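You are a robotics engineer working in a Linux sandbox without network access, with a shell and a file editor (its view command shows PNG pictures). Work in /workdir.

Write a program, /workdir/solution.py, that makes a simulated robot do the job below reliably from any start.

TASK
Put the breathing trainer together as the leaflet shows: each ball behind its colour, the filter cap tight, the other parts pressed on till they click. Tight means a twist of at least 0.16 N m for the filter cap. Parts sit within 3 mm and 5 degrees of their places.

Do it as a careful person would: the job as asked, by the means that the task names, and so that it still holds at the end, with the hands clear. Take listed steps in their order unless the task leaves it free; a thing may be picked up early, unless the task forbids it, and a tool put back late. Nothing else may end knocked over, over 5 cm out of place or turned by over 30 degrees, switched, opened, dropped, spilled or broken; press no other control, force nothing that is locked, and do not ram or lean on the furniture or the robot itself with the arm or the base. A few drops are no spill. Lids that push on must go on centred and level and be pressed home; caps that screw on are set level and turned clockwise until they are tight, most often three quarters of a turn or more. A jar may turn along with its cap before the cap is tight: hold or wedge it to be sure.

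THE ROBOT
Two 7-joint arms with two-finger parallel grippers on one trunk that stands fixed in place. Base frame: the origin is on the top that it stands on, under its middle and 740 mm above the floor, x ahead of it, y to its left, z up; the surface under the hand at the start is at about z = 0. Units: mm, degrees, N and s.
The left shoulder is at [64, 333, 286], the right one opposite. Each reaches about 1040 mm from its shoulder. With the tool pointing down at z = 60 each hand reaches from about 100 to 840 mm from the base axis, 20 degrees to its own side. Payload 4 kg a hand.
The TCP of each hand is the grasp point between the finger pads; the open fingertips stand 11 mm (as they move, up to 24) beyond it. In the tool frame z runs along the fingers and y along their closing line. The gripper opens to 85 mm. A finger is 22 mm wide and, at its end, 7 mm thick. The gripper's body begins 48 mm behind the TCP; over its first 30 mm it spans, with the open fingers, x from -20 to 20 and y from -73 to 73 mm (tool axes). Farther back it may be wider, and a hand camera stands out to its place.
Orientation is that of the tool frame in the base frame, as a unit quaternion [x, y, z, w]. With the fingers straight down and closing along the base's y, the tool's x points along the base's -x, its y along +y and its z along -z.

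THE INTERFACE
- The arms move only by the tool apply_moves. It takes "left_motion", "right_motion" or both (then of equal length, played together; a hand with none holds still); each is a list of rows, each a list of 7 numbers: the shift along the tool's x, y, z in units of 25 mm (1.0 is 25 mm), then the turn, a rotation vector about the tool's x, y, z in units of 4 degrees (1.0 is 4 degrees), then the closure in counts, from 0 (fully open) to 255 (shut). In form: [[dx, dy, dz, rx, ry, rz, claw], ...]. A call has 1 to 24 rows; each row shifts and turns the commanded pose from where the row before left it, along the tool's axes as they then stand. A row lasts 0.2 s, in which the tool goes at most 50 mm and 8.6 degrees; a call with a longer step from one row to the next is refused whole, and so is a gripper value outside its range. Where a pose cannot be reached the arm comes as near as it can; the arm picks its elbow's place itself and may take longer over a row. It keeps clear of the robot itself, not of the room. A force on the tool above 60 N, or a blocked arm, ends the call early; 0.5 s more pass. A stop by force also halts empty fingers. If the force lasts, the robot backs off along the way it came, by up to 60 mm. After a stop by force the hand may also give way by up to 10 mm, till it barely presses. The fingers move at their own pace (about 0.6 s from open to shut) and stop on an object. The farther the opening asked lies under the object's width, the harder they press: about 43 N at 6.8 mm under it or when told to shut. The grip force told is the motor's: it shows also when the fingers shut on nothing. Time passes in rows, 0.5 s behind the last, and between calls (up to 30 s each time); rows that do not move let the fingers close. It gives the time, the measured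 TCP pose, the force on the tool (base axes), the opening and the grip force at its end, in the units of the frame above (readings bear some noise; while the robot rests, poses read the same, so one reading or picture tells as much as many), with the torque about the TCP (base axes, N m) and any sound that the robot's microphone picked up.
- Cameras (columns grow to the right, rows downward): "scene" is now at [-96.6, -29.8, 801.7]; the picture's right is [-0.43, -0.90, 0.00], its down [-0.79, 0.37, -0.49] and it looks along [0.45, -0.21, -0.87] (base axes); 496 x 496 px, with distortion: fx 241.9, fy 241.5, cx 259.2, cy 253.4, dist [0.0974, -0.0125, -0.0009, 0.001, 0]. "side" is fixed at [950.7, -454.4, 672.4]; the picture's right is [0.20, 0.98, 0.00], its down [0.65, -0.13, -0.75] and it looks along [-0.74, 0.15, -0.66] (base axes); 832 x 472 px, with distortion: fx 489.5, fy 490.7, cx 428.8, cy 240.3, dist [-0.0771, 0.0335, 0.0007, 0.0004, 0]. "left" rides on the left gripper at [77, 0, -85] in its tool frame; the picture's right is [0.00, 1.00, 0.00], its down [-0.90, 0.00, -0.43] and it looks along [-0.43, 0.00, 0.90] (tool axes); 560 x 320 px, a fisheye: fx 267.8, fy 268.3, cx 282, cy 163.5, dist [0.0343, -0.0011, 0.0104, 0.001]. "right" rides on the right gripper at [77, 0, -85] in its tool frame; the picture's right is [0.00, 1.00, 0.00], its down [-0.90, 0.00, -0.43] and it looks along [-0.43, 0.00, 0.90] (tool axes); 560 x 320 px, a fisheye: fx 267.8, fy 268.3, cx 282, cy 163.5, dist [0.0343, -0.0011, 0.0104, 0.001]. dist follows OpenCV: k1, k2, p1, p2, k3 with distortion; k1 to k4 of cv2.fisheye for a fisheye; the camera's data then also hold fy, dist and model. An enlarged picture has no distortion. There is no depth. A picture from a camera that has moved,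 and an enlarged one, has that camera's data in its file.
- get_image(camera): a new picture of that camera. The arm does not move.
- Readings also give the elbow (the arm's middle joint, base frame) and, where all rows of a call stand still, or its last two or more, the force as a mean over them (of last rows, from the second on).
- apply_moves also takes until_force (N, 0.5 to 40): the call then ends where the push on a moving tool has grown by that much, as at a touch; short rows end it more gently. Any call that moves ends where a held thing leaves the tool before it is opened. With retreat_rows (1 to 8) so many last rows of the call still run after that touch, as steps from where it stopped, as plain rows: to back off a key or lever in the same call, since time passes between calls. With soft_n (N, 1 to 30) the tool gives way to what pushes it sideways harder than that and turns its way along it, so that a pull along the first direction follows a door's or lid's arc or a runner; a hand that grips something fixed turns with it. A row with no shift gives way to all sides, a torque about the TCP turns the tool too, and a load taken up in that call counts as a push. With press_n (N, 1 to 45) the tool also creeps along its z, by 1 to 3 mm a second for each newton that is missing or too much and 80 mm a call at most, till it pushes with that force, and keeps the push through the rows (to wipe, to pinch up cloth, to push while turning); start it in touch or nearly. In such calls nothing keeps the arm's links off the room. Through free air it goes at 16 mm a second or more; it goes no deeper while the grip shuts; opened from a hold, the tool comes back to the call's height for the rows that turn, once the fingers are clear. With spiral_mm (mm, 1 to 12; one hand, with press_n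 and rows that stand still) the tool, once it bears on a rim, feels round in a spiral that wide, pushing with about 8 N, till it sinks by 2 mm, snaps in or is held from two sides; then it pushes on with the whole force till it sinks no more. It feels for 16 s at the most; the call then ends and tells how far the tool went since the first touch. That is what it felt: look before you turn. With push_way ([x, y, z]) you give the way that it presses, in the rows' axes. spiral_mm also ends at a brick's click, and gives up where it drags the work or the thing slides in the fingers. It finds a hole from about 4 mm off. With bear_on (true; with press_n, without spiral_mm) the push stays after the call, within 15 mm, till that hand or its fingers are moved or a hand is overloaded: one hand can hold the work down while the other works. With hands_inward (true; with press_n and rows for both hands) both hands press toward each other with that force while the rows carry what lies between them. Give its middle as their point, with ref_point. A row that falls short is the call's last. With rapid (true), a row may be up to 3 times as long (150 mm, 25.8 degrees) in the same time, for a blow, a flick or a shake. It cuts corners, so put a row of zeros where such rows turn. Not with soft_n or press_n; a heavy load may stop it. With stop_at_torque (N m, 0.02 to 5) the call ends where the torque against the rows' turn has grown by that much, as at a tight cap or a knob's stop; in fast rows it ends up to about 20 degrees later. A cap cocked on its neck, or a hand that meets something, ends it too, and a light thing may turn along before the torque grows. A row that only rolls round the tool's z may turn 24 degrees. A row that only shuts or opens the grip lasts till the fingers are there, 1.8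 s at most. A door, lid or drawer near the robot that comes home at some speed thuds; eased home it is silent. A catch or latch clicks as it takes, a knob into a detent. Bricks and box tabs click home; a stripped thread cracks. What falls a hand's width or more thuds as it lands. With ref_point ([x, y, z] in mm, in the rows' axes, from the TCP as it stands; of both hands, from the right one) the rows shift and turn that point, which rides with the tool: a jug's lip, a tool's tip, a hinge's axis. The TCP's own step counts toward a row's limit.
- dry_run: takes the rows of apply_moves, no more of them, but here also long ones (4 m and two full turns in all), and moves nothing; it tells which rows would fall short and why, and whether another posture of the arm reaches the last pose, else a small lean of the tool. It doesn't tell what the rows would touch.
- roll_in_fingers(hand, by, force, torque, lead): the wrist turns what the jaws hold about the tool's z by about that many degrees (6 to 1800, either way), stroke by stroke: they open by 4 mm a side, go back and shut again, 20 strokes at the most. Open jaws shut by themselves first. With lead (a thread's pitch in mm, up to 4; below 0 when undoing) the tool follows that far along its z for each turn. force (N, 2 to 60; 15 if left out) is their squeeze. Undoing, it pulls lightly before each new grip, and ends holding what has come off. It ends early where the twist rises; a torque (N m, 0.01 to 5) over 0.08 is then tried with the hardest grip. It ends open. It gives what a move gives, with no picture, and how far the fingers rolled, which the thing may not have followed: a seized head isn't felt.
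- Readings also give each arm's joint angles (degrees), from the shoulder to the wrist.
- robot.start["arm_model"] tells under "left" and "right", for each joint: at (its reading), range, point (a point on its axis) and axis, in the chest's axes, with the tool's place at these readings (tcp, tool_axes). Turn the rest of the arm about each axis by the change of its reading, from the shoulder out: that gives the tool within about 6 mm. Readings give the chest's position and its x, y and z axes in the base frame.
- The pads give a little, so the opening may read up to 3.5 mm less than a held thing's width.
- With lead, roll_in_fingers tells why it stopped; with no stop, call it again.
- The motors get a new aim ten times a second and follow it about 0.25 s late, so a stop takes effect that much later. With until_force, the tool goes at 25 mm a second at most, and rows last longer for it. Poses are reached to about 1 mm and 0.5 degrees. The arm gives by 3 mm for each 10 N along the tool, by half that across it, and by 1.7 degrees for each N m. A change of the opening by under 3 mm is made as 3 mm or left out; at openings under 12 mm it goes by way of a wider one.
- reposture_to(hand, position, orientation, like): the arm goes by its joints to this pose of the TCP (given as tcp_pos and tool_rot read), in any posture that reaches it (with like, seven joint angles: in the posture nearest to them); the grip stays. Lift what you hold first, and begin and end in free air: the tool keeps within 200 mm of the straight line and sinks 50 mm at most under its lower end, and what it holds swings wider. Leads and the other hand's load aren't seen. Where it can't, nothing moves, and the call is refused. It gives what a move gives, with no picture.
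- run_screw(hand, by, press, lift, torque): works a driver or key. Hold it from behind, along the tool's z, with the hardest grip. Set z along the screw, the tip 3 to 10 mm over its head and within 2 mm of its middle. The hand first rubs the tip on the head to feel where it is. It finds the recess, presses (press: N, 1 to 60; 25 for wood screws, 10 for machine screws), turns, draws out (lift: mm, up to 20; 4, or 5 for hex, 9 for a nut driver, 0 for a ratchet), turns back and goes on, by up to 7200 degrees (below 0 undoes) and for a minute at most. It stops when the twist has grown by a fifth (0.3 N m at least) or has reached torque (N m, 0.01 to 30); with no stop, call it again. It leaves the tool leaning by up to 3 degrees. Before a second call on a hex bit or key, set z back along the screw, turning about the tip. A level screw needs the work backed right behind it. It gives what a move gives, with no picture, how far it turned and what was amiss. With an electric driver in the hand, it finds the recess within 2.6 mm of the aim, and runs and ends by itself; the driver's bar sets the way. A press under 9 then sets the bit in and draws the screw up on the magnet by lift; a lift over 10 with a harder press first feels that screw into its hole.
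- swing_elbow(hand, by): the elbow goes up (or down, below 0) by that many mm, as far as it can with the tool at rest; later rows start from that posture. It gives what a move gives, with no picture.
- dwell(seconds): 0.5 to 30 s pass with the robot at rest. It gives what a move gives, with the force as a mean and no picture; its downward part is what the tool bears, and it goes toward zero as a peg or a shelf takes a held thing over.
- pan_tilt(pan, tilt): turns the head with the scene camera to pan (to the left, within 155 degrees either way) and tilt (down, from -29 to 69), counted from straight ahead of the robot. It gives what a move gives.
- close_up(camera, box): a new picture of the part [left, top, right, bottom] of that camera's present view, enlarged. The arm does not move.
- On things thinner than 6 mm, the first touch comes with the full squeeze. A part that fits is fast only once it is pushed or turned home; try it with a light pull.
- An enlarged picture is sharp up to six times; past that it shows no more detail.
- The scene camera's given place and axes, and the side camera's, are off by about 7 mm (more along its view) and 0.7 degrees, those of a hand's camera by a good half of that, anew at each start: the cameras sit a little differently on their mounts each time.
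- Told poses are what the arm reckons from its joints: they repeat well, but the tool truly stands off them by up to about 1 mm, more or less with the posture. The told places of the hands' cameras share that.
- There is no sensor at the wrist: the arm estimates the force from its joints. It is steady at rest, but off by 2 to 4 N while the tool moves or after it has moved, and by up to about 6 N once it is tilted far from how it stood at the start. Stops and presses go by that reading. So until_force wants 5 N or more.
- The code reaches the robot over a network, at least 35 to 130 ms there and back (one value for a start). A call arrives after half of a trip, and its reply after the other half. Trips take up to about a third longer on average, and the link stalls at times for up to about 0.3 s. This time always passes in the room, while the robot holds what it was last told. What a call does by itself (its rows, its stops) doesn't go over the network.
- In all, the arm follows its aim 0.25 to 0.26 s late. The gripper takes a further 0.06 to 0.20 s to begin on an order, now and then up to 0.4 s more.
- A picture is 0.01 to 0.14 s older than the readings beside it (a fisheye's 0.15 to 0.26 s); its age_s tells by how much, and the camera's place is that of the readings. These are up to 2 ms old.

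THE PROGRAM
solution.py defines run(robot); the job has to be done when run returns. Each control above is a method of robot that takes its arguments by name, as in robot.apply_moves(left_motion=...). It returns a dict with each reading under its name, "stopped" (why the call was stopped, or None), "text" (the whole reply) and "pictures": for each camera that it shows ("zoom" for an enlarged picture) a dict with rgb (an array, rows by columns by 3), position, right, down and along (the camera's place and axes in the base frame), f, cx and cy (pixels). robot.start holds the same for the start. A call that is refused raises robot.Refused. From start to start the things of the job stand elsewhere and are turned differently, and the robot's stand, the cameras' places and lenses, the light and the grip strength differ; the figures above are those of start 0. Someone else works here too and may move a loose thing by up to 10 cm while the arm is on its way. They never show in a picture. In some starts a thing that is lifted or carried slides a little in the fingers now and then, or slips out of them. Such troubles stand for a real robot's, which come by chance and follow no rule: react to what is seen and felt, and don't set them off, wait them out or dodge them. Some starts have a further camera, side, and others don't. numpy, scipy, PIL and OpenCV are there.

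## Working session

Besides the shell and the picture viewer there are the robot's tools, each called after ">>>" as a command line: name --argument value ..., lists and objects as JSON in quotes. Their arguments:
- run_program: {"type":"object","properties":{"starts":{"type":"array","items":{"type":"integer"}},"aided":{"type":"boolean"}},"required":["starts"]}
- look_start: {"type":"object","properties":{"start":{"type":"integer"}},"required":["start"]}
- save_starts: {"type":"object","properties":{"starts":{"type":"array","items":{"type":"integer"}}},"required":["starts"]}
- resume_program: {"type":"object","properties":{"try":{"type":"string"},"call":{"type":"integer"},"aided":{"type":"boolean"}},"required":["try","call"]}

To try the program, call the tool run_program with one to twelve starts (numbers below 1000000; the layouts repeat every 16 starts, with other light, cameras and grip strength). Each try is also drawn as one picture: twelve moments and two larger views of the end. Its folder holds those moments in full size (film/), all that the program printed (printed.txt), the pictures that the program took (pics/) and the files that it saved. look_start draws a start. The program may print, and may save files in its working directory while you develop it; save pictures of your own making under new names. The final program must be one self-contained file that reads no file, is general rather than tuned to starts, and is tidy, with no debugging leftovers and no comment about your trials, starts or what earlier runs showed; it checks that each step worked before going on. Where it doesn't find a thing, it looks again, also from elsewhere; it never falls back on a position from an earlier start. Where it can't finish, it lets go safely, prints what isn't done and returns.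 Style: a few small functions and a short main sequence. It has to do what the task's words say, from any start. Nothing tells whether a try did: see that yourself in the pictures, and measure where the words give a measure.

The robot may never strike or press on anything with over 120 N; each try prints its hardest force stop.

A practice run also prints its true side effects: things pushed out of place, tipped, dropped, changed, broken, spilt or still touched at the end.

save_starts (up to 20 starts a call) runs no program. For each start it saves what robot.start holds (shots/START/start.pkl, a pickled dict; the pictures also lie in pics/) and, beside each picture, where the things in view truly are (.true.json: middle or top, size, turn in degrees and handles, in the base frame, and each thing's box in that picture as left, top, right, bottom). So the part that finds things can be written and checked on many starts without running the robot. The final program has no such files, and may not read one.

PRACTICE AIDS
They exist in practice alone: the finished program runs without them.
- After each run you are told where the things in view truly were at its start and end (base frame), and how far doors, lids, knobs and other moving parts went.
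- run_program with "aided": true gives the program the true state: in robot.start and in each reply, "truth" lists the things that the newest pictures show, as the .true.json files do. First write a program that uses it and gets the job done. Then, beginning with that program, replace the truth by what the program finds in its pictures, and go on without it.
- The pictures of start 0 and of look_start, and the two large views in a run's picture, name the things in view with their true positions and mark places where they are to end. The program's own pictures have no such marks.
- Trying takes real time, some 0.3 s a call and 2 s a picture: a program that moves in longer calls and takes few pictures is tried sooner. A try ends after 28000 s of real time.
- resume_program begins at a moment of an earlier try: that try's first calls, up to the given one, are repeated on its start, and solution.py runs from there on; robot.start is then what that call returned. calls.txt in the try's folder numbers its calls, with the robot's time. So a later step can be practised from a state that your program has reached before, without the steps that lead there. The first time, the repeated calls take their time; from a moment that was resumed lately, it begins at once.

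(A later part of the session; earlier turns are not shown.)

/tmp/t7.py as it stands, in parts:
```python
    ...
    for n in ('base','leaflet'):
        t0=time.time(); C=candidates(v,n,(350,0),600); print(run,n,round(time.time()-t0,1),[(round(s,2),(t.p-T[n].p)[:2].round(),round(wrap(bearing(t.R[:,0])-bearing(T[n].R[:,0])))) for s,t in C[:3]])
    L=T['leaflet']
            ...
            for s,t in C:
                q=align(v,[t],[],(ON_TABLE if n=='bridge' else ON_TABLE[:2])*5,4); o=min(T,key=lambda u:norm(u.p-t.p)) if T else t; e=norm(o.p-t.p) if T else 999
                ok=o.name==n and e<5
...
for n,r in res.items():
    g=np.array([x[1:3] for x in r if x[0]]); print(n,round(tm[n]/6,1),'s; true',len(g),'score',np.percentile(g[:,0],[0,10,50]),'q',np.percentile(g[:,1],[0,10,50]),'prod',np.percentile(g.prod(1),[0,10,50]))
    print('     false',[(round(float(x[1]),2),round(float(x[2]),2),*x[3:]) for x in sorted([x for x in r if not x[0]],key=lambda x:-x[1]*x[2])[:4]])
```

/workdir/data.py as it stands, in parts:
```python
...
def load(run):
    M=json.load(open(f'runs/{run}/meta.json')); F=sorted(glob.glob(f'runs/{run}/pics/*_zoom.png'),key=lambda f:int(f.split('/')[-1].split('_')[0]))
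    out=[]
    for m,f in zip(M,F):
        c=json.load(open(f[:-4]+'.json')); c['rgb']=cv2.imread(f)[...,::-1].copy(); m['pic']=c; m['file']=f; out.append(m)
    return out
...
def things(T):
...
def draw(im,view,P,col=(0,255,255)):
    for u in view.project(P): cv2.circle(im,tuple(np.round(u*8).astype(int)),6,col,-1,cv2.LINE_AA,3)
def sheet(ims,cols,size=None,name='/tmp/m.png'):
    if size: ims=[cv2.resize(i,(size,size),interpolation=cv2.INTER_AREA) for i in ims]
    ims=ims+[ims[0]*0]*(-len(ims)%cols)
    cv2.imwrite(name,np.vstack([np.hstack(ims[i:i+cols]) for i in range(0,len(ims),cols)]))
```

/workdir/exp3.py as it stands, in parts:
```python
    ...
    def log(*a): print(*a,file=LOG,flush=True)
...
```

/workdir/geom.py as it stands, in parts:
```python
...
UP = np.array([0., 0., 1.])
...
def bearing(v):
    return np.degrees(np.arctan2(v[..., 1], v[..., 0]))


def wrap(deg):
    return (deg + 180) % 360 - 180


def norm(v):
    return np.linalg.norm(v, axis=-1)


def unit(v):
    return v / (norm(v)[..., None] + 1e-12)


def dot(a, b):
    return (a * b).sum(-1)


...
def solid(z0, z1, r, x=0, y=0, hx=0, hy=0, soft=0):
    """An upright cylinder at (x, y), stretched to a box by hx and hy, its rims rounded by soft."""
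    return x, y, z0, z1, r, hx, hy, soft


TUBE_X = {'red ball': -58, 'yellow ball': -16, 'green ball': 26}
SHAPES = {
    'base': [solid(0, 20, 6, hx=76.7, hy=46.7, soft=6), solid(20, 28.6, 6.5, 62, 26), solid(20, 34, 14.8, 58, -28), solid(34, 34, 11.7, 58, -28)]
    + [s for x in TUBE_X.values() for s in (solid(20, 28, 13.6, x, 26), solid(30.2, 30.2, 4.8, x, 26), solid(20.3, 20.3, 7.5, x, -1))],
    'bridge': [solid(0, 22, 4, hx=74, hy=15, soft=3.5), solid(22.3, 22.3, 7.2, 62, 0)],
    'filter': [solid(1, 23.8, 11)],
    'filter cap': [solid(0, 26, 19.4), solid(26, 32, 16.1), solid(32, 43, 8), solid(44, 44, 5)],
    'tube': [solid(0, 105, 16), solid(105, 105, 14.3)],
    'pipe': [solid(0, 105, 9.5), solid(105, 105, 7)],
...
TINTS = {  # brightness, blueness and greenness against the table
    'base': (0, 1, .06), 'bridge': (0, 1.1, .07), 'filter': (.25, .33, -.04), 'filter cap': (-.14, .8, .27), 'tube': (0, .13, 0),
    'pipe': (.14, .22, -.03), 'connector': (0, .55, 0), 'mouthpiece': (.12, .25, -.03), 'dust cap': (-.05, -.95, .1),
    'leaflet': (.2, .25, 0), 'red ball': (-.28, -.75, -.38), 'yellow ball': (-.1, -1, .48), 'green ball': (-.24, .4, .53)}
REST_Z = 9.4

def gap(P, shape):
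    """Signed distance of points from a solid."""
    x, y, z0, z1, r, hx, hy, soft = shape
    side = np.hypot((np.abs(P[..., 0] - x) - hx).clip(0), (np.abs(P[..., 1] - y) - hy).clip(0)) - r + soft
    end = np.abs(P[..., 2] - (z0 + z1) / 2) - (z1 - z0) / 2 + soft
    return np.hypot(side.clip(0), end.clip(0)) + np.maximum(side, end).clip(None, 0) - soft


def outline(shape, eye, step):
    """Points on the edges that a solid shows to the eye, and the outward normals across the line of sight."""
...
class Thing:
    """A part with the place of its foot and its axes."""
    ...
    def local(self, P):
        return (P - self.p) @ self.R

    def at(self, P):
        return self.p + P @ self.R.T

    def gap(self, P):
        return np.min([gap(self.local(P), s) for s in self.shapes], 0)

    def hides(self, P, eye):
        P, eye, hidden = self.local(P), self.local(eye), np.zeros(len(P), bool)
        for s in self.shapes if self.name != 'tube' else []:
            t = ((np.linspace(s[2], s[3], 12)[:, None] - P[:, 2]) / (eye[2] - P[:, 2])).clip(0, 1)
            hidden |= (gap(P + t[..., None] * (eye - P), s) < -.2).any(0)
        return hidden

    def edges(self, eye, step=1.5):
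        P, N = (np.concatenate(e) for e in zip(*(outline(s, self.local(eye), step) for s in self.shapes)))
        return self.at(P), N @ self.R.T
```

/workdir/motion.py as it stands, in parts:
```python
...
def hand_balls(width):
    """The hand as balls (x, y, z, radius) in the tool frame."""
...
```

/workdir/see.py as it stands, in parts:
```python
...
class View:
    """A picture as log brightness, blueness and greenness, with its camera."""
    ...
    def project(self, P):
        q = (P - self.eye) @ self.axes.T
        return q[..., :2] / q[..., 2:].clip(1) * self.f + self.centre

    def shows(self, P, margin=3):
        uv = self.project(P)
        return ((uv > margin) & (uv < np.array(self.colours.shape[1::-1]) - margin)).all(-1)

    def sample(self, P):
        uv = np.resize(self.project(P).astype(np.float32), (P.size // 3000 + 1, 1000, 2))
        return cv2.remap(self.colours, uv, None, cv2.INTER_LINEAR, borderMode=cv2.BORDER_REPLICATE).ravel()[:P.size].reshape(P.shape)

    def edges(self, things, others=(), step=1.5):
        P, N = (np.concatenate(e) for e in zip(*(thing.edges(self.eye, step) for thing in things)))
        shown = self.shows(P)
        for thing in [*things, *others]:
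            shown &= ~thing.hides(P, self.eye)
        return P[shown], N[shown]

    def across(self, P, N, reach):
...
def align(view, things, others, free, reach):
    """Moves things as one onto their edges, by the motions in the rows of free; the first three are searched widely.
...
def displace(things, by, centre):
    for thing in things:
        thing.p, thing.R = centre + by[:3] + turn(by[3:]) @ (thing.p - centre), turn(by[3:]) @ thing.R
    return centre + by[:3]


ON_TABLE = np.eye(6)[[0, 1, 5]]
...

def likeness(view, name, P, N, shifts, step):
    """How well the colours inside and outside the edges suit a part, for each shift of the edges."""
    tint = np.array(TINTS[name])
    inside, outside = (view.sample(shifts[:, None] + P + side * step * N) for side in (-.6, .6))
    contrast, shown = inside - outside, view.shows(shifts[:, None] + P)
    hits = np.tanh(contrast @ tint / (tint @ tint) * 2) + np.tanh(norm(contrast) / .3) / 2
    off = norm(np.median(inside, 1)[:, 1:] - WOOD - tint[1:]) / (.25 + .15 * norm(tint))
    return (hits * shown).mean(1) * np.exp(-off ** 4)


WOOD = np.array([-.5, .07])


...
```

```bash
cd /workdir && python - <<'E'
s=open('geom.py').read()
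s=s.replace("for s in self.shapes if self.name != 'tube' else []:","for s in [s for s in self.shapes if s[3] > s[2]]:")
s=s.replace("solid(105, 105, 14.3)","solid(104.9, 105, 14.3)")
a=s.index("    def edges(self")
s=s[:a]+'''    def edges(self, eye, step=1.5):
        """The edge points that the eye sees, their normals, and which of them are rims of holes and dots."""
        lines = [outline(s, self.local(eye), step) for s in self.shapes]
        P, N = (np.concatenate(e) for e in zip(*lines))
        marks = np.repeat([s[2] == s[3] for s in self.shapes], [len(line[0]) for line in lines])
        shown = ~self.hides(self.at(P), eye)
        return self.at(P[shown]), N[shown] @ self.R.T, marks[shown]
'''
s=s.replace("REST_Z = 9.4","WOOD = np.array([-.5, .07])\nREST_Z = 9.4")
open('geom.py','w').write(s)
s=open('see.py').read()
s=s.replace("""        P, N = (np.concatenate(e) for e in zip(*(thing.edges(self.eye, step) for thing in things)))
        shown = self.shows(P)
        for thing in [*things, *others]:
            shown &= ~thing.hides(P, self.eye)
        return P[shown], N[shown]
""","""        P, N = (np.concatenate(e) for e in zip(*(thing.edges(self.eye, step)[:2] for thing in things)))
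        shown = self.shows(P) & ~self.blocked(P, [*things, *others])
        return P[shown], N[shown]

    def blocked(self, P, things):
        return np.any([P[:, 2] > self.eye[2]] + [thing.hides(P, self.eye) for thing in things if thing.name != 'tube'], 0)
""")
a=s.index("def likeness")
s=s[:a]+'''def off_colour(colours, name):
    """How far colours are from a part's; 1 is the limit."""
    tint = np.array(TINTS[name][1:])
    error = colours[..., 1:] - WOOD - tint
    return np.hypot(error @ unit(tint) / (.3 + .3 * norm(tint)), error @ unit(tint)[::-1].dot([[1, 0], [0, -1]]) / .2)


def likeness(view, thing, shifts, step):
    """How well the picture suits a part on every side and at its holes and dots, for each shift of the part."""
    P, N, marks = thing.edges(view.eye, step * 1.5)
    outer = ~thing.hides(2 * (P + N * step * .6) - view.eye, view.eye)
    P, N, marks = P[outer | marks], N[outer | marks], marks[outer | marks]
    inside, outside = (view.sample(shifts[:, None] + P + side * step * N) for side in (-.6, .6))
    tint, shown = np.array(TINTS[thing.name]), view.shows(shifts[:, None] + P)
    hits = np.tanh(np.where(marks, norm(inside - outside) / .3, (inside - outside) @ tint / (tint @ tint) * 2))
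    ahead = bearing(thing.R[:, 0] if thing.shapes[0][5] else view.eye - thing.p)
    group = np.where(marks, 4, (bearing(N) - ahead + 45) % 360 // 90)
    sides = [np.where(shown, hits, .2)[:, group == g].mean(1).clip(.03) for g in np.unique(group)]
    return np.exp(np.log(sides).mean(0) - off_colour(np.median(inside[:, ~marks], 1), thing.name) ** 4)


def candidates(view, name, near, radius, others=(), yaws=(0, 360), count=4):
    """The likeliest places of a part that stands within radius of near, each with its score."""
    _, _, _, top, _, length, _, _ = SHAPES[name][0]
    step = np.clip(length / 16, 3, 10)
    ticks = np.arange(-radius, radius + 1, step)
    grid = np.stack(np.meshgrid(near[0] + ticks, near[1] + ticks, REST_Z * (name in TUBE_X)), -1).reshape(-1, 3)
    grid = grid[view.shows(grid)]
    if name != 'leaflet':
        grid = grid[off_colour(view.sample(grid + UP * top * .7), name) < 1.3]
        grid = grid[~view.blocked(grid + UP * top * .7, others) & np.all([thing.gap(grid + UP * 10) > 5 for thing in others], 0)]
    tiles, best = np.unique(grid // (view.eye[2] / 4), axis=0, return_inverse=True)[1].ravel(), np.zeros((len(grid), 2))
    for tile in np.unique(tiles):
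        here = np.flatnonzero(tiles == tile)
        for yaw in np.arange(*yaws, np.degrees(step * 1.5 / length)) if length else [0]:
            thing = Thing(name, grid[here].mean(0), yaw)
            score = likeness(view, thing, grid[here] - thing.p, step)
            better = score > best[here, 0]
            best[here[better]] = np.c_[score, yaw + 0 * score][better]
    found = []
    while len(found) < count and len(grid) and best[:, 0].max() > .2:
        i = best[:, 0].argmax()
        thing = Thing(name, grid[i], best[i, 1])
        align(view, [thing], others, ON_TABLE[:2 + (length > 0)] * 5, step + 1)
        found.append((likeness(view, thing, np.zeros((1, 3)), step * .7)[0], thing))
        best[norm(grid - grid[i]) < 6 * step] = 0
    return sorted(found, key=lambda f: -f[0])
'''
s=s.replace("""        uv = np.resize(self.project(P).astype(np.float32), (P.size // 3000 + 1, 1000, 2))""","""        uv = np.resize(self.project(P).astype(np.float32), (P.size // 900 + 1, 300, 2))""")
open('see.py','w').write(s)
s=open('/tmp/t7.py').read()
s=s.replace("C=candidates(v,n,(350,0),600);","C=candidates(v,n,(350,0),600) if n=='base' else candidates(v,n,C[0][1].p,400,yaws=(-90,0) if C[0][1].p[1]<0 else (-180,-90));")
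s=s.replace("(round(s,2),","(round(float(s),2),")
s=s.replace("q=align(v,[t],[],(ON_TABLE if n=='bridge' else ON_TABLE[:2])*5,4);","q=1;")
s=s.replace(",'q',np.percentile(g[:,1],[0,10,50]),'prod',np.percentile(g.prod(1),[0,10,50])","").replace("round(float(x[2]),2),","")
open('/tmp/t7.py','w').write(s)
E
python /tmp/t7.py
```

```text
012_start1 base 20.8 [(0.87, array([-9., -9.]), 1), (0.29, array([ 27., -31.]), 1), (0.13, array([ 1., 11.]), 23)]
012_start1 leaflet 3.4 [(0.45, array([-9.,  6.]), 6), (0.43, array([  11., -326.]), 35), (0.4, array([  98., -351.]), 36)]
012_start3 base 30.1 [(0.86, array([ 1., -9.]), 0), (0.29, array([ 41., -21.]), -1), (0.18, array([ 0., 23.]), 35)]
012_start3 leaflet 4.1 [(0.6, array([  70., -473.]), 53), (0.28, array([ -24., -412.]), 48), (0.27, array([24.,  7.]), 3)]
012_start4 base 27.8 [(0.88, array([-8., -0.]), 0), (0.22, array([-32.,  -8.]), -2), (0.12, array([-24.,  17.]), -157)]
012_start4 leaflet 4.0 [(0.61, array([164., 506.]), -56), (0.54, array([  7., -11.]), 0), (0.54, array([ 42., 486.]), -48)]
  missed 012_start4 7 tube [312. 428.   0.]
012_start6 base 20.6 [(0.69, array([-10.,  -4.]), 0), (0.16, array([ -5., -45.]), 1), (0.16, array([20., -1.]), -3)]
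012_start6 leaflet 4.0 [(0.62, array([1., 0.]), 1), (0.49, array([ 122., -471.]), 40), (0.05, array([ -29., -414.]), 41)]
  missed 012_start6 9 tube [  87. -119.    0.]
  missed 012_start6 11 tube [228. -49.   0.]
012_start10 base 23.6 [(0.7, array([-18.,   4.]), -2), (0.23, array([ -4., -35.]), 0), (0.1, array([ 3., 20.]), 31)]
012_start10 leaflet 3.9 [(0.59, array([-4.,  2.]), 0), (0.49, array([ 220., -472.]), 37), (0.46, array([ 267., -498.]), 36)]
  missed 012_start10 8 yellow ball [  -4.  -131.     9.4]
012_start13 base 21.2 [(0.89, array([12.,  5.]), -1), (0.28, array([ 31., -31.]), -2), (0.18, array([-8., -7.]), 178)]
012_start13 leaflet 3.9 [(0.58, array([ 186., -418.]), 46), (0.26, array([ -36., -484.]), 42), (0.16, array([-253., -411.]), 46)]
  missed 012_start13 11 tube [223. -37.   0.]
bridge 17.2 s; true 8 score [0.31 0.53 0.67]
     false [(0.57, '4', 8, 'base', 32), (0.54, '13', 9, 'base', 32), (0.53, '6', 9, 'base', 32), (0.5, '4', 7, 'base', 31)]
filter 1.6 s; true 18 score [0.13 0.44 0.83]
     false [(0.64, '13', 13, 'pipe', 18), (0.61, '1', 13, 'pipe', 3), (0.59, '6', 13, 'connector', 2), (0.59, '4', 10, 'connector', 1)]
tube 3.6 s; true 40 score [0.21 0.35 0.77]
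     false [(0.49, '6', 8, 'tube', 26), (0.46, '3', 13, 'filter cap', 5), (0.44, '3', 7, 'tube', 29), (0.42, '10', 13, 'filter cap', 0)]
pipe 3.2 s; true 14 score [0.31 0.37 0.91]
     false [(0.62, '4', 10, 'connector', 5), (0.39, '1', 13, 'connector', 4), (0.39, '6', 8, 'tube', 20), (0.38, '10', 8, 'leaflet', 85)]
connector 2.2 s; true 11 score [0.59 0.75 0.89]
     false [(0.5, '10', 13, 'pipe', 6), (0.34, '13', 7, 'mouthpiece', 1), (0.33, '1', 8, 'pipe', 110), (0.33, '6', 8, 'tube', 76)]
mouthpiece 2.6 s; true 16 score [0.26 0.51 0.9 ]
     false [(0.63, '6', 13, 'connector', 7), (0.61, '4', 9, 'connector', 9), (0.59, '4', 10, 'connector', 8), (0.57, '13', 13, 'connector', 7)]
dust cap 0.1 s; true 11 score [0.39 0.4  0.87]
     false []
red ball 0.1 s; true 19 score [0.46 0.8  0.86]
     false []
green ball 0.3 s; true 18 score [0.24 0.39 0.73]
     false [(0.42, '1', 7, 'green ball', 5), (0.12, '1', 7, 'green ball', 28)]
filter cap 0.6 s; true 13 score [0.53 0.67 0.85]
     false [(0.04, '1', 8, 'filter cap', 23)]
yellow ball 0.1 s; true 15 score [0.36 0.56 0.84]
     false []
```

```bash
cd /workdir && python - <<'E'
s=open('see.py').read()
s=s.replace("step = np.clip(length / 16, 3, 10)","step = np.clip(length / 11, 3, 12)")
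s=s.replace("others=(), yaws=(0, 360), count=4","others=(), count=3")
s=s.replace("""        for yaw in np.arange(*yaws, np.degrees(step * 1.5 / length)) if length else [0]:
            thing = Thing(name, grid[here].mean(0), yaw)
""","""        middle, swing = grid[here].mean(0), 60 if name == 'leaflet' else 180
        for yaw in np.arange(-swing, swing, np.degrees(step * 1.5 / length)) + bearing(middle - near) - 90 if length else [0]:
            thing = Thing(name, middle, yaw)
""")
s=s.replace("""        found.append((likeness(view, thing, np.zeros((1, 3)), step * .7)[0], thing))""","""        found.append((best[i, 0] if name == 'leaflet' else likeness(view, thing, np.zeros((1, 3)), step * .7)[0], thing))""")
s=s.replace("< 6 * step] = 0","< 5 * step] = 0")
open('see.py','w').write(s)
E
cat > /tmp/t7.py <<'E'
import sys,time; sys.path.insert(0,'/workdir')
from see import *; from data import *
np.set_printoptions(precision=2,suppress=True,linewidth=220)
M=pickle.load(open('/tmp/mounts.pkl','rb'))
ORDER=['bridge','filter cap','dust cap',*TUBE_X,'connector','pipe','filter','mouthpiece','tube','tube','tube']
for run in RUNS:
    D=load(run); d=D[0]; v=View(d['pic']); TT=things(sum([x['truth'] for x in D[:15]],[])); T={t.name:t for t in TT}
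    known=[]
    for n in ('base','leaflet'):
        t0=time.time(); C=candidates(v,n,known[0].p if known else np.array([350,0,0]),450 if known else 600); known.append(C[0][1]); print(run,n,round(time.time()-t0,1),[(round(float(s),2),(t.p-T[n].p)[:2].round(),round(wrap(bearing(t.R[:,0])-bearing(T[n].R[:,0])))) for s,t in C[:3]])
    V=[View(d['pic'],np.array(d['R']),M[run]) for d in D if d['tag']=='survey']; t0=time.time(); out=[]
    for n in ORDER:
        C=sorted([c for v in V for c in candidates(v,n,v.eye,500,known)],key=lambda c:-c[0])
        s,t=C[0]; known.append(t); e=lambda t:min(norm(u.p-t.p) for u in TT if u.name==n)
        out.append(f"{n} {s:.2f}/{max([c[0] for c in C if e(c[1])>8]+[0]):.2f} e{e(t):.1f}")
    print('   ',round(time.time()-t0),'; '.join(out))
E
python /tmp/t7.py
```

```text
012_start1 base 6.1 [(0.94, array([-9., -9.]), 1), (0.31, array([ 26., -31.]), 1), (0.25, array([ 4., 16.]), 5)]
012_start1 leaflet 2.8 [(0.72, array([-9.,  6.]), 6), (0.4, array([ 46., -35.]), 11), (0.34, array([-131.,   94.]), 0)]
    34 bridge 0.88/0.26 e3.1; filter cap 0.76/0.04 e2.3; dust cap 0.95/0.00 e2.7; red ball 0.85/0.00 e4.2; yellow ball 0.90/0.00 e0.9; green ball 0.51/0.12 e2.5; connector 0.91/0.31 e3.7; pipe 0.96/0.33 e2.0; filter 0.95/0.35 e3.4; mouthpiece 0.94/0.29 e2.4; tube 0.96/0.33 e3.3; tube 0.93/0.33 e1.4; tube 0.79/0.33 e1.9
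012_start3 base 9.8 [(0.92, array([ 1., -9.]), 0), (0.2, array([-33., -26.]), 91), (0.18, array([12., 19.]), 0)]
012_start3 leaflet 3.4 [(0.9, array([-206.,  -51.]), 102), (0.85, array([-219.,    7.]), 98), (0.83, array([-147.,   -9.]), 90)]
    37 bridge 0.78/0.38 e1.2; filter cap 0.86/0.00 e0.6; dust cap 0.87/0.00 e0.9; red ball 0.86/0.00 e1.3; yellow ball 0.83/0.00 e0.7; green ball 0.73/0.00 e1.3; connector 0.86/0.34 e0.9; pipe 0.91/0.34 e0.5; filter 0.91/0.42 e1.4; mouthpiece 0.97/0.33 e0.5; tube 0.91/0.38 e2.2; tube 0.91/0.38 e1.9; tube 0.76/0.38 e1.4
012_start4 base 9.4 [(0.94, array([-8., -1.]), 0), (0.27, array([-28.,  19.]), -148), (0.2, array([-72., -30.]), 6)]
012_start4 leaflet 3.3 [(0.68, array([  7., -11.]), 0), (0.33, array([ 63., -39.]), -14), (0.32, array([-56., -90.]), -78)]
    34 bridge 0.95/0.27 e1.5; filter cap 0.89/0.12 e1.4; dust cap 0.57/0.00 e2.0; red ball 0.92/0.00 e0.6; yellow ball 0.88/0.00 e0.6; green ball 0.87/0.00 e0.1; connector 0.89/0.30 e1.7; pipe 0.95/0.31 e1.2; filter 0.70/0.33 e1.0; mouthpiece 0.92/0.38 e2.0; tube 0.94/0.34 e2.4; tube 0.42/0.34 e1.5; tube 0.34/0.34 e190.1
012_start6 base 7.2 [(0.87, array([-10.,  -4.]), 0), (0.22, array([ -6., -36.]), 180), (0.17, array([-42.,  22.]), 89)]
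012_start6 leaflet 3.4 [(0.59, array([1., 0.]), 1), (0.35, array([72., 21.]), -6), (0.34, array([ 126., -136.]), 0)]
    32 bridge 0.93/0.37 e1.3; filter cap 0.89/0.00 e2.4; dust cap 0.88/0.00 e2.6; red ball 0.94/0.00 e3.4; yellow ball 0.92/0.00 e3.4; green ball 0.64/0.19 e1.0; connector 0.90/0.31 e1.0; pipe 0.92/0.39 e0.5; filter 0.95/0.32 e2.1; mouthpiece 0.94/0.33 e1.4; tube 0.94/0.33 e2.5; tube 0.79/0.49 e1.3; tube 0.75/0.49 e1.4
012_start10 base 8.4 [(0.87, array([-17.,   4.]), -1), (0.31, array([ -4., -36.]), -1), (0.21, array([ 7., 18.]), 29)]
012_start10 leaflet 3.7 [(0.66, array([-8., -0.]), 2), (0.45, array([ 145., -146.]), -1), (0.34, array([ 74., -75.]), -1)]
    39 bridge 0.86/0.30 e0.9; filter cap 0.81/0.00 e1.6; dust cap 0.87/0.00 e1.4; red ball 0.90/0.00 e0.9; yellow ball 0.88/0.00 e1.0; green ball 0.82/0.00 e0.8; connector 0.89/0.50 e0.5; pipe 0.94/0.38 e0.7; filter 0.91/0.37 e0.3; mouthpiece 0.94/0.33 e1.0; tube 0.93/0.33 e1.7; tube 0.85/0.33 e0.5; tube 0.80/0.33 e0.9
012_start13 base 7.5 [(0.94, array([12.,  6.]), -1), (0.32, array([ 30., -32.]), -3), (0.23, array([31., 24.]), 31)]
012_start13 leaflet 3.4 [(0.49, array([31., 11.]), -1), (0.39, array([ -81., -293.]), -58), (0.33, array([ 44., -41.]), 13)]
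    38 bridge 0.91/0.50 e1.3; filter cap 0.89/0.00 e1.4; dust cap 0.88/0.00 e1.1; red ball 0.91/0.00 e2.6; yellow ball 0.91/0.00 e0.7; green ball 0.77/0.00 e1.0; connector 0.90/0.37 e0.8; pipe 0.96/0.34 e1.7; filter 0.94/0.38 e1.6; mouthpiece 0.98/0.35 e2.1; tube 0.91/0.38 e1.5; tube 0.83/0.38 e0.5; tube 0.79/0.38 e1.2
```

```bash
cd /workdir && grep -v "^      ~\|survey\|  cal\|hover\|over miss\|down miss" runs/012_start13/log.txt | cut -c1-200 | sed -n '1,200p' | awk '/red ball lean/{s=1} /air pipe lean/{s=0} !s' | cut -c1-175 | head -130
```

```text
air filter lean [15.] head 290.0 350.0 cost 0.0 0.5
  grip 80.6 [ 344.4 -453.6   38.7] w 22.1 30.0 F [ 0.3  1.1 -0.7] Tz 0.13 el 625
   in hand [0.4 0.5 0.2] 0
  near want [ 237.6 -353.    62.7] 85.7 [ 237.8 -353.3   75.5] w 22.1 30.1 F [-0.3  1.8  1.2] Tz 0.08 el 674
  touch 86.9 [ 238.  -352.8   65.3] w 22.1 29.7 F [1.1 1.2 4.9] Tz -0.02 el 667
  open 88.6 [ 238.  -352.8   65.2] w 34.3 0.2 F [ 0.9  0.6 -0.2] Tz -0.03 el 667
   end [('trainer base', [230.0, -288.0, 17.0], 0.0, -61.0, 0), ('air filter', [234.0, -352.0, 39.0], 27.0, 83.0, 0)]
filter cap lean [15.] head 320.0 350.0 cost 0.0 0.9
MOVED [391.0, -394.0, 22.0] [362.0, -342.0, 22.0]
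filter cap lean [15.] head 260.0 350.0 cost 2.7 0.9
MOVED [362.0, -342.0, 22.0] [356.0, -330.0, 22.0]
filter cap lean [15.] head 250.0 350.0 cost 11.1 0.9
  grip 103.5 [ 354.8 -333.3   33.6] w 38.9 29.9 F [ 0.  -1.5  0.3] Tz -0.08 el 642
   in hand [-0.7 -0.2 -0.5] 1
  near want [ 237.3 -353.    59.6] 109.4 [ 236.5 -353.2   84.5] w 38.9 29.7 F [ 0.4 -0.2 -1. ] Tz 0.07 el 678
  press 112.8 [ 238.5 -353.    59.9] w 38.9 29.4 F [-0.7  1.8 10. ] Tz 0.14 el 664
  screw lean 28 span 160
  stroke 159 127.6 [ 234.8 -359.4   58.9] w 38.9 35.8 F [ 6.   0.1 22.5] Tz -0.13 el 642
  stroke 319 142.2 [ 234.  -359.1   58. ] w 38.9 33.1 F [ 1.9 -1.8 19.6] Tz -0.09 el 643
  stroke 479 157.6 [ 233.9 -359.4   56.7] w 38.3 28.8 F [ 2.9 -2.7 19.2] Tz -0.06 el 642
  stroke 639 172.5 [ 234.1 -360.    55.7] w 38.9 34.7 F [-0.6 -4.  24.2] Tz -0.13 el 641
  stroke 799 187.4 [ 233.3 -360.2   55.1] w 38.3 32.8 F [-2.4 -5.7 19.1] Tz 0.04 el 640
  stroke 959 202.7 [ 233.6 -360.    53.6] w 38.0 29.4 F [-3.5 -5.3 19.9] Tz -0.11 el 639
  stroke 1117 217.6 [ 234.2 -356.    48.5] w 38.9 34.5 F [ 3.2  2.7 20.7] Tz 0.39 el 633
  stroke 1119 228.2 [ 235.7 -346.4   53.3] w 38.9 34.9 F [0.1 0.3 0.3] Tz 0.05 el 639 stopped in row 2 (right hand): the torque grew by the amount asked; th
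  open 229.4 [ 235.7 -346.3   53.3] w 50.8 0.0 F [0.  0.  0.5] Tz 0.04 el 639
   end [('filter cap', [233.0, -353.0, 42.0], 20.0, 165.0, 0), ('trainer base', [229.0, -290.0, 17.0], 0.0, -61.0, 0)]
clear tube lean [10.] head 30.0 30.0 cost 0.0 0.1
  grip 238.3 [ 266.  -142.7  100.5] w 32.0 34.3 F [0.5 1.1 0.7] Tz -0.03 el 670
   in hand [-1.   0.4  0.2] 1
  near want [ 226.7 -224.9  120. ] 241.6 [ 226.  -223.8  132.8] w 32.0 34.5 F [-0.6  1.2  0.7] Tz 0.17 el 698
  press10 243.8 [ 226.8 -224.   121.3] w 31.7 34.0 F [-0.6  0.6  9.9] Tz 0.15 el 696
  press18 245.1 [ 227.1 -224.1  121.2] w 31.7 34.7 F [-1.1  1.5 16.2] Tz 0.18 el 696
  press26 246.5 [ 226.4 -224.   120.4] w 31.7 33.9 F [-3.4 -1.2 24.1] Tz 0.2 el 695 heard: snap
  open 248.2 [ 226.4 -223.9  120.3] w 44.9 0.2 F [ 0.2 -0.6  0.4] Tz 0.08 el 695
   end [('trainer base', [229.0, -289.0, 17.0], 0.0, -61.0, 0), ('clear tube', [223.0, -226.0, 73.0], 20.0, -36.0, 0), ('clear tube', [193.0, -86.0, 53.0], 0.0, -37.0, 0), ('c
clear tube lean [10.] head 60.0 320.0 cost 0.0 0.9
  grip 256.8 [194.7 -84.2  99.3] w 31.7 34.8 F [0.4 1.7 0.1] Tz 0.11 el 667
   in hand [-0.   0.3 -0.3] 1
  near want [ 246.  -264.1  118.8] 264.0 [ 245.6 -263.8  131.5] w 31.7 34.4 F [0.1 1.7 0.6] Tz -0.07 el 701
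  press10 266.2 [ 246.1 -264.2  120.2] w 31.7 29.6 F [-0.7  1.2 10.5] Tz -0.02 el 698
  press18 267.6 [ 246.2 -264.9  120.3] w 31.7 29.9 F [ 0.6  2.1 15.7] Tz 0.01 el 698
  press26 268.9 [ 246.1 -264.2  117.9] w 31.7 29.7 F [-0.3  3.1 22.2] Tz 0.1 el 698 heard: snap
  open 270.7 [ 246.  -264.2  117.9] w 44.6 0.1 F [ 0.9  0.6 -0.2] Tz 0.0 el 699
   end [('trainer base', [229.0, -289.0, 17.0], 0.0, -61.0, 0), ('clear tube', [224.0, -226.0, 73.0], 20.0, -36.0, 0), ('clear tube', [244.0, -262.0, 73.0], 20.0, -137.0, 0), 
clear tube lean [10.] head 60.0 310.0 cost 0.0 0.3
  grip 282.2 [224.1 -34.2 100.3] w 31.7 29.7 F [-0.5  1.3  0.4] Tz 0.18 el 649
   in hand [ 0.2 -1.  -0.4] 1
  near want [ 266.6 -301.9  119.8] 290.3 [ 267.3 -302.1  132.9] w 31.4 29.9 F [ 0.4  1.8 -0.4] Tz -0.07 el 701
  press10 292.4 [ 267.7 -301.5  121.4] w 31.4 29.2 F [-1.8  1.1  7.7] Tz -0.07 el 698
  press18 293.8 [ 266.2 -301.3  120.3] w 31.4 28.8 F [-4.5  3.1 17.1] Tz -0.13 el 697 heard: snap
  open 295.4 [ 266.3 -301.4  120.2] w 44.6 0.1 F [-1.8  1.2 -0.1] Tz -0.14 el 698
   end [('trainer base', [229.0, -289.0, 17.0], 0.0, -61.0, 0), ('clear tube', [224.0, -226.0, 73.0], 20.0, -36.0, 0), ('clear tube', [244.0, -263.0, 73.0], 20.0, -137.0, 0), 
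air pipe lean [5.] head 0.0 300.0 cost 0.0 0.5
  grip 362.2 [ 398.5 -318.8  100.1] w 18.8 40.4 F [-0.4  1.2  0.4] Tz 0.09 el 658
   in hand [-0.   0.1 -0.1] 0
  near want [ 282.5 -331.9  119.6] 367.3 [ 282.4 -331.7  132.1] w 18.8 40.4 F [ 0.  -0.7  1.6] Tz 0.05 el 701
  press10 369.5 [ 282.8 -331.9  121.2] w 18.8 39.8 F [-2.2  1.5  8.6] Tz -0.01 el 697
  press18 370.8 [ 283.1 -332.   121.1] w 18.8 40.1 F [-3.1  1.7 17.9] Tz -0.01 el 696
  press26 372.2 [ 283.7 -332.3  120.8] w 18.8 40.3 F [-2.1  0.9 24.7] Tz -0.01 el 696
  press35 373.6 [ 284.3 -332.5  116.4] w 18.8 39.9 F [-2.6  0.  28.5] Tz 0.04 el 696
  press44 375.6 [ 284.6 -332.8  106.3] w 18.5 30.6 F [-1.8 -0.3 27.2] Tz -0.06 el 692
  open 377.8 [ 284.5 -332.8  106.7] w 31.7 0.1 F [-1.1  0.2  0.7] Tz -0.1 el 692
   end [('trainer base', [229.0, -289.0, 17.0], 0.0, -61.0, 0), ('air pipe', [282.0, -331.0, 74.0], 21.0, -106.0, 0)]
top bridge lean [5.] head -19.0 -61.0 cost 0.0 1.1
  grip 388.0 [ 548.4 -507.6   33.6] w 38.0 29.7 F [-0.7 -0.3  0.8] Tz 0.07 el 546
   in hand [-0.1 -0.7 -0.4] 0
  near want [ 252.5 -277.8  150.6] 393.7 [ 252.5 -278.   161.8] w 38.0 29.5 F [-0.6 -0.1  0.3] Tz -0.06 el 706
  press10 395.9 [ 253.2 -277.5  151.8] w 38.0 29.1 F [-2.2  1.7 10.5] Tz -0.04 el 706
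  press18 397.2 [ 253.4 -277.7  151.7] w 38.0 29.9 F [-3.4  4.  19.9] Tz -0.05 el 707
  press26 398.8 [ 253.7 -277.6  151.5] w 38.0 29.8 F [-5.2  2.5 26.3] Tz -0.04 el 706
  press35 400.1 [ 253.7 -277.9  149.1] w 38.0 30.3 F [-5.3  3.7 31.8] Tz -0.02 el 705 heard: snap
  open 402.1 [ 253.5 -278.   149.9] w 50.2 0.0 F [-0.3  0.6  0.1] Tz -0.1 el 706 heard: pop
   end [('trainer base', [230.0, -289.0, 17.0], 0.0, -61.0, 0), ('top bridge', [253.0, -276.0, 130.0], 119.0, -61.0, 0)]
ribbed connector lean [10.] head 330.0 30.0 cost 0.0 5.6
  grip 412.2 [ 459.5 -533.2   47.6] w 22.8 29.7 F [-1.4  0.   0.5] Tz 0.05 el 569
   in hand [-0.4  0.3  0.5] 0
  near want [ 235.7 -352.1   99.6] 418.0 [ 236.  -352.6  114. ] w 22.8 29.9 F [-0.6  1.2  1. ] Tz 0.01 el 698
  press10 420.2 [ 235.8 -352.8  105.6] w 22.8 30.3 F [1.  2.2 6.3] Tz 0.0 el 695
  press18 421.6 [ 236.1 -352.8  101.8] w 22.8 29.4 F [-1.1  2.1 11.7] Tz -0.06 el 694
  press26 422.9 [ 236.4 -352.2   99.4] w 22.8 30.2 F [-1.3  1.7 24.4] Tz -0.1 el 692 heard: snap
  open 424.5 [ 236.1 -352.3   99.4] w 35.6 0.0 F [0.3 0.4 1.7] Tz -0.07 el 693
   end [('trainer base', [230.0, -290.0, 17.0], 0.0, -61.0, 0), ('ribbed connector', [234.0, -354.0, 77.0], 52.0, 9.0, 0)]
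mouthpiece lean [10.] head 320.0 20.0 cost 0.0 0.3
  grip 434.9 [ 315.3 -551.8   49.1] w 17.5 30.0 F [0.3 1.1 0.1] Tz 0.1 el 615
   in hand [0.5 0.2 0.2] 1
  near want [ 236.7 -353.2  141.6] 440.1 [ 236.9 -352.6  154.7] w 17.5 30.0 F [-0.3  1.1  1. ] Tz 0.1 el 706
  press10 442.3 [ 237.2 -352.7  147.9] w 17.5 30.4 F [-1.   0.1  9.5] Tz 0.01 el 705
  press18 443.7 [ 237.3 -352.3  146.2] w 17.5 29.8 F [-3.2  1.1 16.5] Tz 0.09 el 705
  press26 445.0 [ 238.3 -352.5  142.2] w 17.5 30.6 F [ 0.8  0.8 16.9] Tz 0.03 el 704 heard: snap
  open 446.8 [ 238.2 -352.5  142.3] w 30.4 0.0 F [0.4 0.2 1.1] Tz 0.05 el 704
   end [('trainer base', [230.0, -290.0, 17.0], 0.0, -61.0, 0), ('mouthpiece', [235.0, -353.0, 111.0], 92.0, 32.0, 4)]
dust cap lean [10.] head 340.0 40.0 cost 0.0 10.9
  grip 457.4 [ 422.1 -465.4   27.7] w 23.8 35.1 F [-0.7  1.3  0.7] Tz 0.18 el 592
   in hand [-0.2  0.8  0.1] 1
  near want [ 236.  -352.3  142.2] 462.7 [ 235.5 -352.2  157.7] w 23.8 34.8 F [-0.1  1.7  0.4] Tz 0.12 el 705
  press10 465.0 [ 236.  -352.5  146. ] w 23.8 34.5 F [0.7 0.9 1.3] Tz 0.06 el 705
  press18 466.4 [ 235.8 -352.   142.7] w 23.8 34.7 F [-2.   0.7 16.9] Tz 0.04 el 704 heard: snap
  open 468.0 [ 235.6 -352.   142.8] w 36.0 0.2 F [0.2 0.4 0.7] Tz 0.01 el 705
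   end [('trainer base', [229.0, -290.0, 17.0], 0.0, -61.0, 0), ('dust cap', [234.0, -354.0, 123.0], 115.0, 34.0, 1)]
```

```bash
cd /workdir && grep -h "~ top bridge\|~ filter cap\|MOVED" -B2 runs/012_start1/log.txt runs/012_start13/log.txt | cut -c1-150 | head -24; python - <<'E'
import pickle
s=pickle.load(open('/workdir/shots/0/start.pkl','rb')); print([k for k in s])
E
tail -5 runs/012_start13/calls.txt | cut -c1-200
```

```text
  grip 96.0 [ 414.2 -419.7   32.4] w 38.1 30.6 F [ 0.7 -1.1  1.8] Tz 0.0 el 600
  over miss 0.6 99.2 [ 320.6 -364.5  110.7] w 38.1 30.9 F [-0.5 -2.6  1.1] Tz 0.13 el 678
      ~ filter cap [319.0, -366.0, 100.0] 96.0 0 at held filter cap None
--
  stroke 1069 190.8 [ 320.2 -365.1   51. ] w 38.3 39.7 F [-0.9 -1.  -0.3] Tz -0.05 el 665 stopped in row 15 (right hand): the torque grew by the amoun
  open 192.0 [ 320.6 -365.3   51. ] w 51.6 0.1 F [-0.2 -2.2  0.2] Tz -0.07 el 665
      ~ filter cap [321.0, -366.0, 42.0] 110.0 0 at after filter cap None
--
top bridge lean [0.] head -63.0 -30.0 cost 0.0 0.8
  hover miss 1.2 330.9 [ 552.5 -469.5  101.6] w 84.8 0.1 F [-0.1 -1.9  1.7] Tz 0.16 el 608
      ~ top bridge [543.0, -445.0, 11.0] -63.0 0 at hover top bridge None
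MOVED [553.0, -469.0, 11.0] [543.0, -445.0, 11.0]
top bridge lean [0.] head -63.0 -30.0 cost 0.0 0.8
  hover miss 0.6 332.6 [ 543.2 -445.4  103. ] w 84.8 0.1 F [ 1.4 -0.1  0.3] Tz 0.03 el 618
      ~ top bridge [527.0, -402.0, 11.0] -64.0 0 at hover top bridge None
MOVED [543.0, -445.0, 11.0] [527.0, -402.0, 11.0]
--
  grip 339.4 [ 527.1 -402.2   32.9] w 38.1 40.2 F [ 1.4 -2.3  1.4] Tz 0.12 el 595
  over miss 1.8 343.2 [ 296.3 -290.6  186.7] w 38.1 40.7 F [ 0.6 -2.6 -1.2] Tz 0.02 el 707
      ~ top bridge [296.0, -291.0, 166.0] -29.0 0 at held top bridge None
--
  press35 350.5 [ 297.6 -289.8  149. ] w 38.1 41.1 F [-6.  -2.6 34.8] Tz 0.05 el 704 heard: snap
  open 352.8 [ 296.7 -289.6  149.2] w 49.7 0.1 F [ 0.5 -2.2  2.1] Tz -0.01 el 704
      ~ top bridge [297.0, -289.0, 128.0] -30.0 0 at after top bridge None
['stopped', 'text', 't', 'left_tcp_pos', 'left_tool_rot', 'left_ft_force', 'left_ft_torque', 'left_width', 'left_grasp_force', 'left_joint angles', 'left_elbow', 'right_tcp_pos', 'right_tool_rot', 'right_ft_force', 'right_ft_torque', 'right_width', 'right_grasp_force', 'right_joint angles', 'right_elbow', 'chest position', 'chest axes', 'head pan, tilt', 'pictures', 'arm_model']
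297 466.4 s apply_moves
298 468.0 s apply_moves
299 469.0 s apply_moves
300 469.0 s close_up
301 470.1 s apply_moves
```

```bash
cd /workdir && python - <<'E'
s=open('see.py').read()
s=s.replace("            thing = Thing(name, middle, yaw)\n            score","            thing = Thing(name, middle, yaw)\n            if thing.local(view.eye)[2] < 100:\n                continue\n            score")
open('see.py','w').write(s)
E
cat > /tmp/t8.py <<'E'
import sys,time,copy; sys.path.insert(0,'/workdir')
from see import *; from data import *
from motion import hand_balls
np.set_printoptions(precision=1,suppress=True,linewidth=220)
M=pickle.load(open('/tmp/mounts.pkl','rb'))
class Fingers:
    name='hand'
    def __init__(s,p,R,w): b=hand_balls(w); b=b[(b[:,2]>-50)]; s.c=p+b[:,:3]@R.T; s.r=b[:,3]
    def hides(s,P,eye):
        along=(s.c-eye)@unit(P-eye).T
        return ((norm(s.c-eye)[:,None]**2-along**2<(s.r[:,None]+.5)**2)&(along<norm(P-eye))).any(0)
SEAT=[('filter',58,-28,24),('filter cap',58,-28,20)]+[('tube',x,26,20) for x in TUBE_X.values()]+[(b,x,26,30.2) for b,x in TUBE_X.items()]+[('pipe',62,26,20),('bridge',0,26,117),('connector',58,-28,52),('mouthpiece',58,-28,92),('dust cap',58,-28,114)]
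res={}; ims=[]
for run in RUNS:
    D=load(run); k=0
    for d in D:
        if d['tag'][:4] not in('seat','afte'): continue
        p,R=np.array(d['p']),np.array(d['R']); v=View(d['pic'],R,M[run]); T=things(d['truth']); F=Fingers(p,R,d['w']); n=SEAT[k][0]
        b=[t for t in T if t.name=='base'][0]; p0=b.p.copy(); yaw=bearing(b.R[:,0])
        built=[Thing(s[0],b.at(np.array(s[1:])),yaw) for s in SEAT[:k]]; shown=[t for t in built if t.name not in TUBE_X]
        if d['tag'][0]=='s':
            t=min([t for t in T if t.name==n],key=lambda t:norm(t.p-p)); t0=t.p.copy(); displace([b]+built,np.array([3,-3,0,0,0,2.]),b.p); t.p+=[-2,2,-2]
            q2=align(v,[t],[F],np.vstack([np.eye(6)[:3]*3,np.r_[0,0,0,R[:,1]*2]]),6)
            q=align(v,[b]+shown,[F,t],np.vstack([ON_TABLE*5,np.eye(6)[2]*.5]),8)
            fw=np.cross(R[:,1],UP); rel=t.p-t0-(b.p-p0)
            res.setdefault(('seat',k,n),[]).append([q*10,*(b.p-p0),wrap(bearing(b.R[:,0])-yaw),q2*10,rel@fw,rel@R[:,1],(t.p-t0)[2],np.degrees(t.R[:,2]@fw)])
            if run==RUNS[1]:
                im=d['pic']['rgb'][...,::-1].copy(); draw(im,v,v.edges([b]+shown,[F,t])[0]); draw(im,v,v.edges([t],[F])[0],(255,0,255)); ims.append(im)
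        else:
            q=align(v,[b]+shown,[F,Thing(n,b.at(np.array(SEAT[k][1:])),yaw)],np.vstack([ON_TABLE*5,np.eye(6)[2]*.5]),5)
            t=Thing(n,b.at(np.array(SEAT[k][1:])),bearing(b.R[:,0])); t0=t.p.copy()
            q2=align(v,[t],[F,b]+shown,np.eye(6)[[2]]*3,5); col=np.median(v.sample(t.at(UP*12)+np.random.randn(30,3)*3),0)[1:]*10
            tr=min([u for u in T if u.name==n]+[Thing(n,(0,0,0))],key=lambda u:norm(u.p-t0))
            res.setdefault(('after',k,n),[]).append([q*10,q2*10,(t.p-t0)[2],tr.p[2]-SEAT[k][3],*col]); k+=1
for key,r in sorted(res.items()):
    r=np.array(r); print(key,'min',r.min(0),'max',r.max(0))
sheet(ims,5,400)
E
python /tmp/t8.py
```

```text
('after', 0, 'filter') min [ 6.3  4.2 -0.3  3.  -1.8  0.2] max [ 7.7  6.8  5.1  6.  -0.9  0.5]
('after', 1, 'filter cap') min [ 7.1  3.  -2.2  0.   5.4  4. ] max [ 9.   5.7 -0.1  0.   8.9  5.5]
('after', 2, 'tube') min [ 6.5  4.  -0.6  0.  -2.6  0.3] max [7.8 5.9 0.1 0.  1.7 0.5]
('after', 3, 'tube') min [ 5.1  5.  -1.1  0.   2.1  0.3] max [6.3 6.3 0.8 0.  3.4 0.6]
('after', 4, 'tube') min [ 4.7  4.7 -1.3  0.   2.4  0.3] max [5.8 5.7 1.2 0.  3.9 0.7]
('after', 5, 'red ball') min [ 4.5  4.9 -3.9 -4.2 -6.2 -1. ] max [ 5.4  8.4 -1.2 -1.2 -4.4 -0.7]
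('after', 6, 'yellow ball') min [ 4.5  3.7 -2.7 -2.2 -6.1  0.8] max [ 6.2  7.9  2.4 -1.2 -1.   2.1]
('after', 7, 'green ball') min [ 4.3  2.6 -1.9 -9.2 -0.7  1.5] max [ 5.6  7.7  0.  -2.2  3.8  2.9]
('after', 8, 'pipe') min [ 4.4  2.7 -2.2  0.  -2.7  0.3] max [5.  6.7 0.8 1.  1.5 0.7]
('after', 9, 'bridge') min [ 5.3  4.5 -1.3  0.   6.6  1.3] max [6.6 5.8 0.2 2.  8.7 2.1]
('after', 10, 'connector') min [ 4.4  2.6 -1.7  0.   0.7  0.7] max [8.  7.2 0.9 0.  8.7 1.8]
('after', 11, 'mouthpiece') min [ 3.5  3.  -3.5  0.  -2.1  0.2] max [ 6.1  4.8  0.3  0.  -1.1  0.6]
('after', 12, 'dust cap') min [  4.7   3.   -2.5   0.  -15.6  -0.4] max [ 5.8  7.9  0.   1.  -7.1  2.2]
('seat', 0, 'filter') min [ 5.8 -1.  -0.5  0.1 -0.6  5.1 -0.4 -0.2 -1.2 -0.8] max [ 7.2  2.   0.9  0.7  0.3  6.8  2.5  1.2 -0.4  0.3]
('seat', 1, 'filter cap') min [ 5.9 -1.2 -0.5 -0.4 -0.9  6.2 -0.  -1.7 -0.9 -0.7] max [7.3 2.  1.  0.5 0.3 6.8 2.8 0.4 0.6 0.2]
('seat', 2, 'tube') min [ 6.5 -0.3 -0.3 -0.2 -0.9  4.5 -0.5 -1.2 -4.4 -0.4] max [8.1 1.  0.9 0.8 0.6 7.6 2.5 0.3 1.7 1.7]
('seat', 3, 'tube') min [ 4.7 -0.8 -0.3 -0.4 -0.8  4.  -0.3 -0.9 -1.8 -0.6] max [6.4 0.5 1.1 0.6 0.6 6.7 0.9 0.8 0.6 1.3]
('seat', 4, 'tube') min [ 4.7 -0.7 -0.4 -0.7 -0.9  4.2 -0.7 -1.5 -1.2 -0.3] max [5.6 1.2 1.3 0.8 0.5 7.3 1.3 0.9 0.4 1.2]
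('seat', 5, 'red ball') min [ 4.7 -1.1 -0.9 -0.8 -0.9  7.6 -0.8 -0.6 -0.8  0. ] max [5.6 0.5 1.2 0.6 0.6 9.  1.5 0.8 0.5 0.2]
('seat', 6, 'yellow ball') min [ 5.1 -1.5 -0.5 -1.1 -0.9  7.9 -1.2 -0.7 -2.3 -0.2] max [6.2 0.6 1.1 0.6 0.5 9.2 1.9 1.  0.1 0.3]
('seat', 7, 'green ball') min [ 4.2 -1.3 -1.2 -0.6 -0.7  8.7 -0.1 -1.1 -1.2 -0.2] max [5.4 0.8 1.4 0.7 0.6 9.5 1.6 1.2 1.1 0.3]
('seat', 8, 'pipe') min [ 4.5 -1.5 -0.7 -0.6 -0.9  6.9 -2.4 -0.9 -0.9 -0.6] max [6.2 0.7 1.8 0.4 0.6 7.5 0.7 0.7 1.7 0.5]
('seat', 9, 'bridge') min [ 5.5 -0.3 -0.1 -0.1 -0.7  5.2  0.4 -0.3 -2.5 -1.7] max [ 6.8  1.1  0.7  0.9  0.5  7.9  1.8  0.4 -0.7 -0.4]
('seat', 10, 'connector') min [ 4.4 -1.5 -0.5 -0.7 -0.9  6.  -0.3 -0.8 -1.  -0.7] max [7.1 1.7 0.8 0.8 0.7 7.6 1.8 0.7 0.5 0.6]
('seat', 11, 'mouthpiece') min [ 4.7 -2.   0.2 -0.7 -0.8  4.9 -0.3 -0.9 -2.1  0.7] max [5.5 1.4 0.9 0.3 0.6 6.  1.4 0.7 0.3 1.7]
('seat', 12, 'dust cap') min [ 5.1 -1.2 -0.2 -0.9 -0.6  6.7 -0.7 -1.3 -1.6 -1.6] max [ 6.2  1.   0.6  0.7  0.6  8.5  2.   0.7  0.7 -0.3]
```

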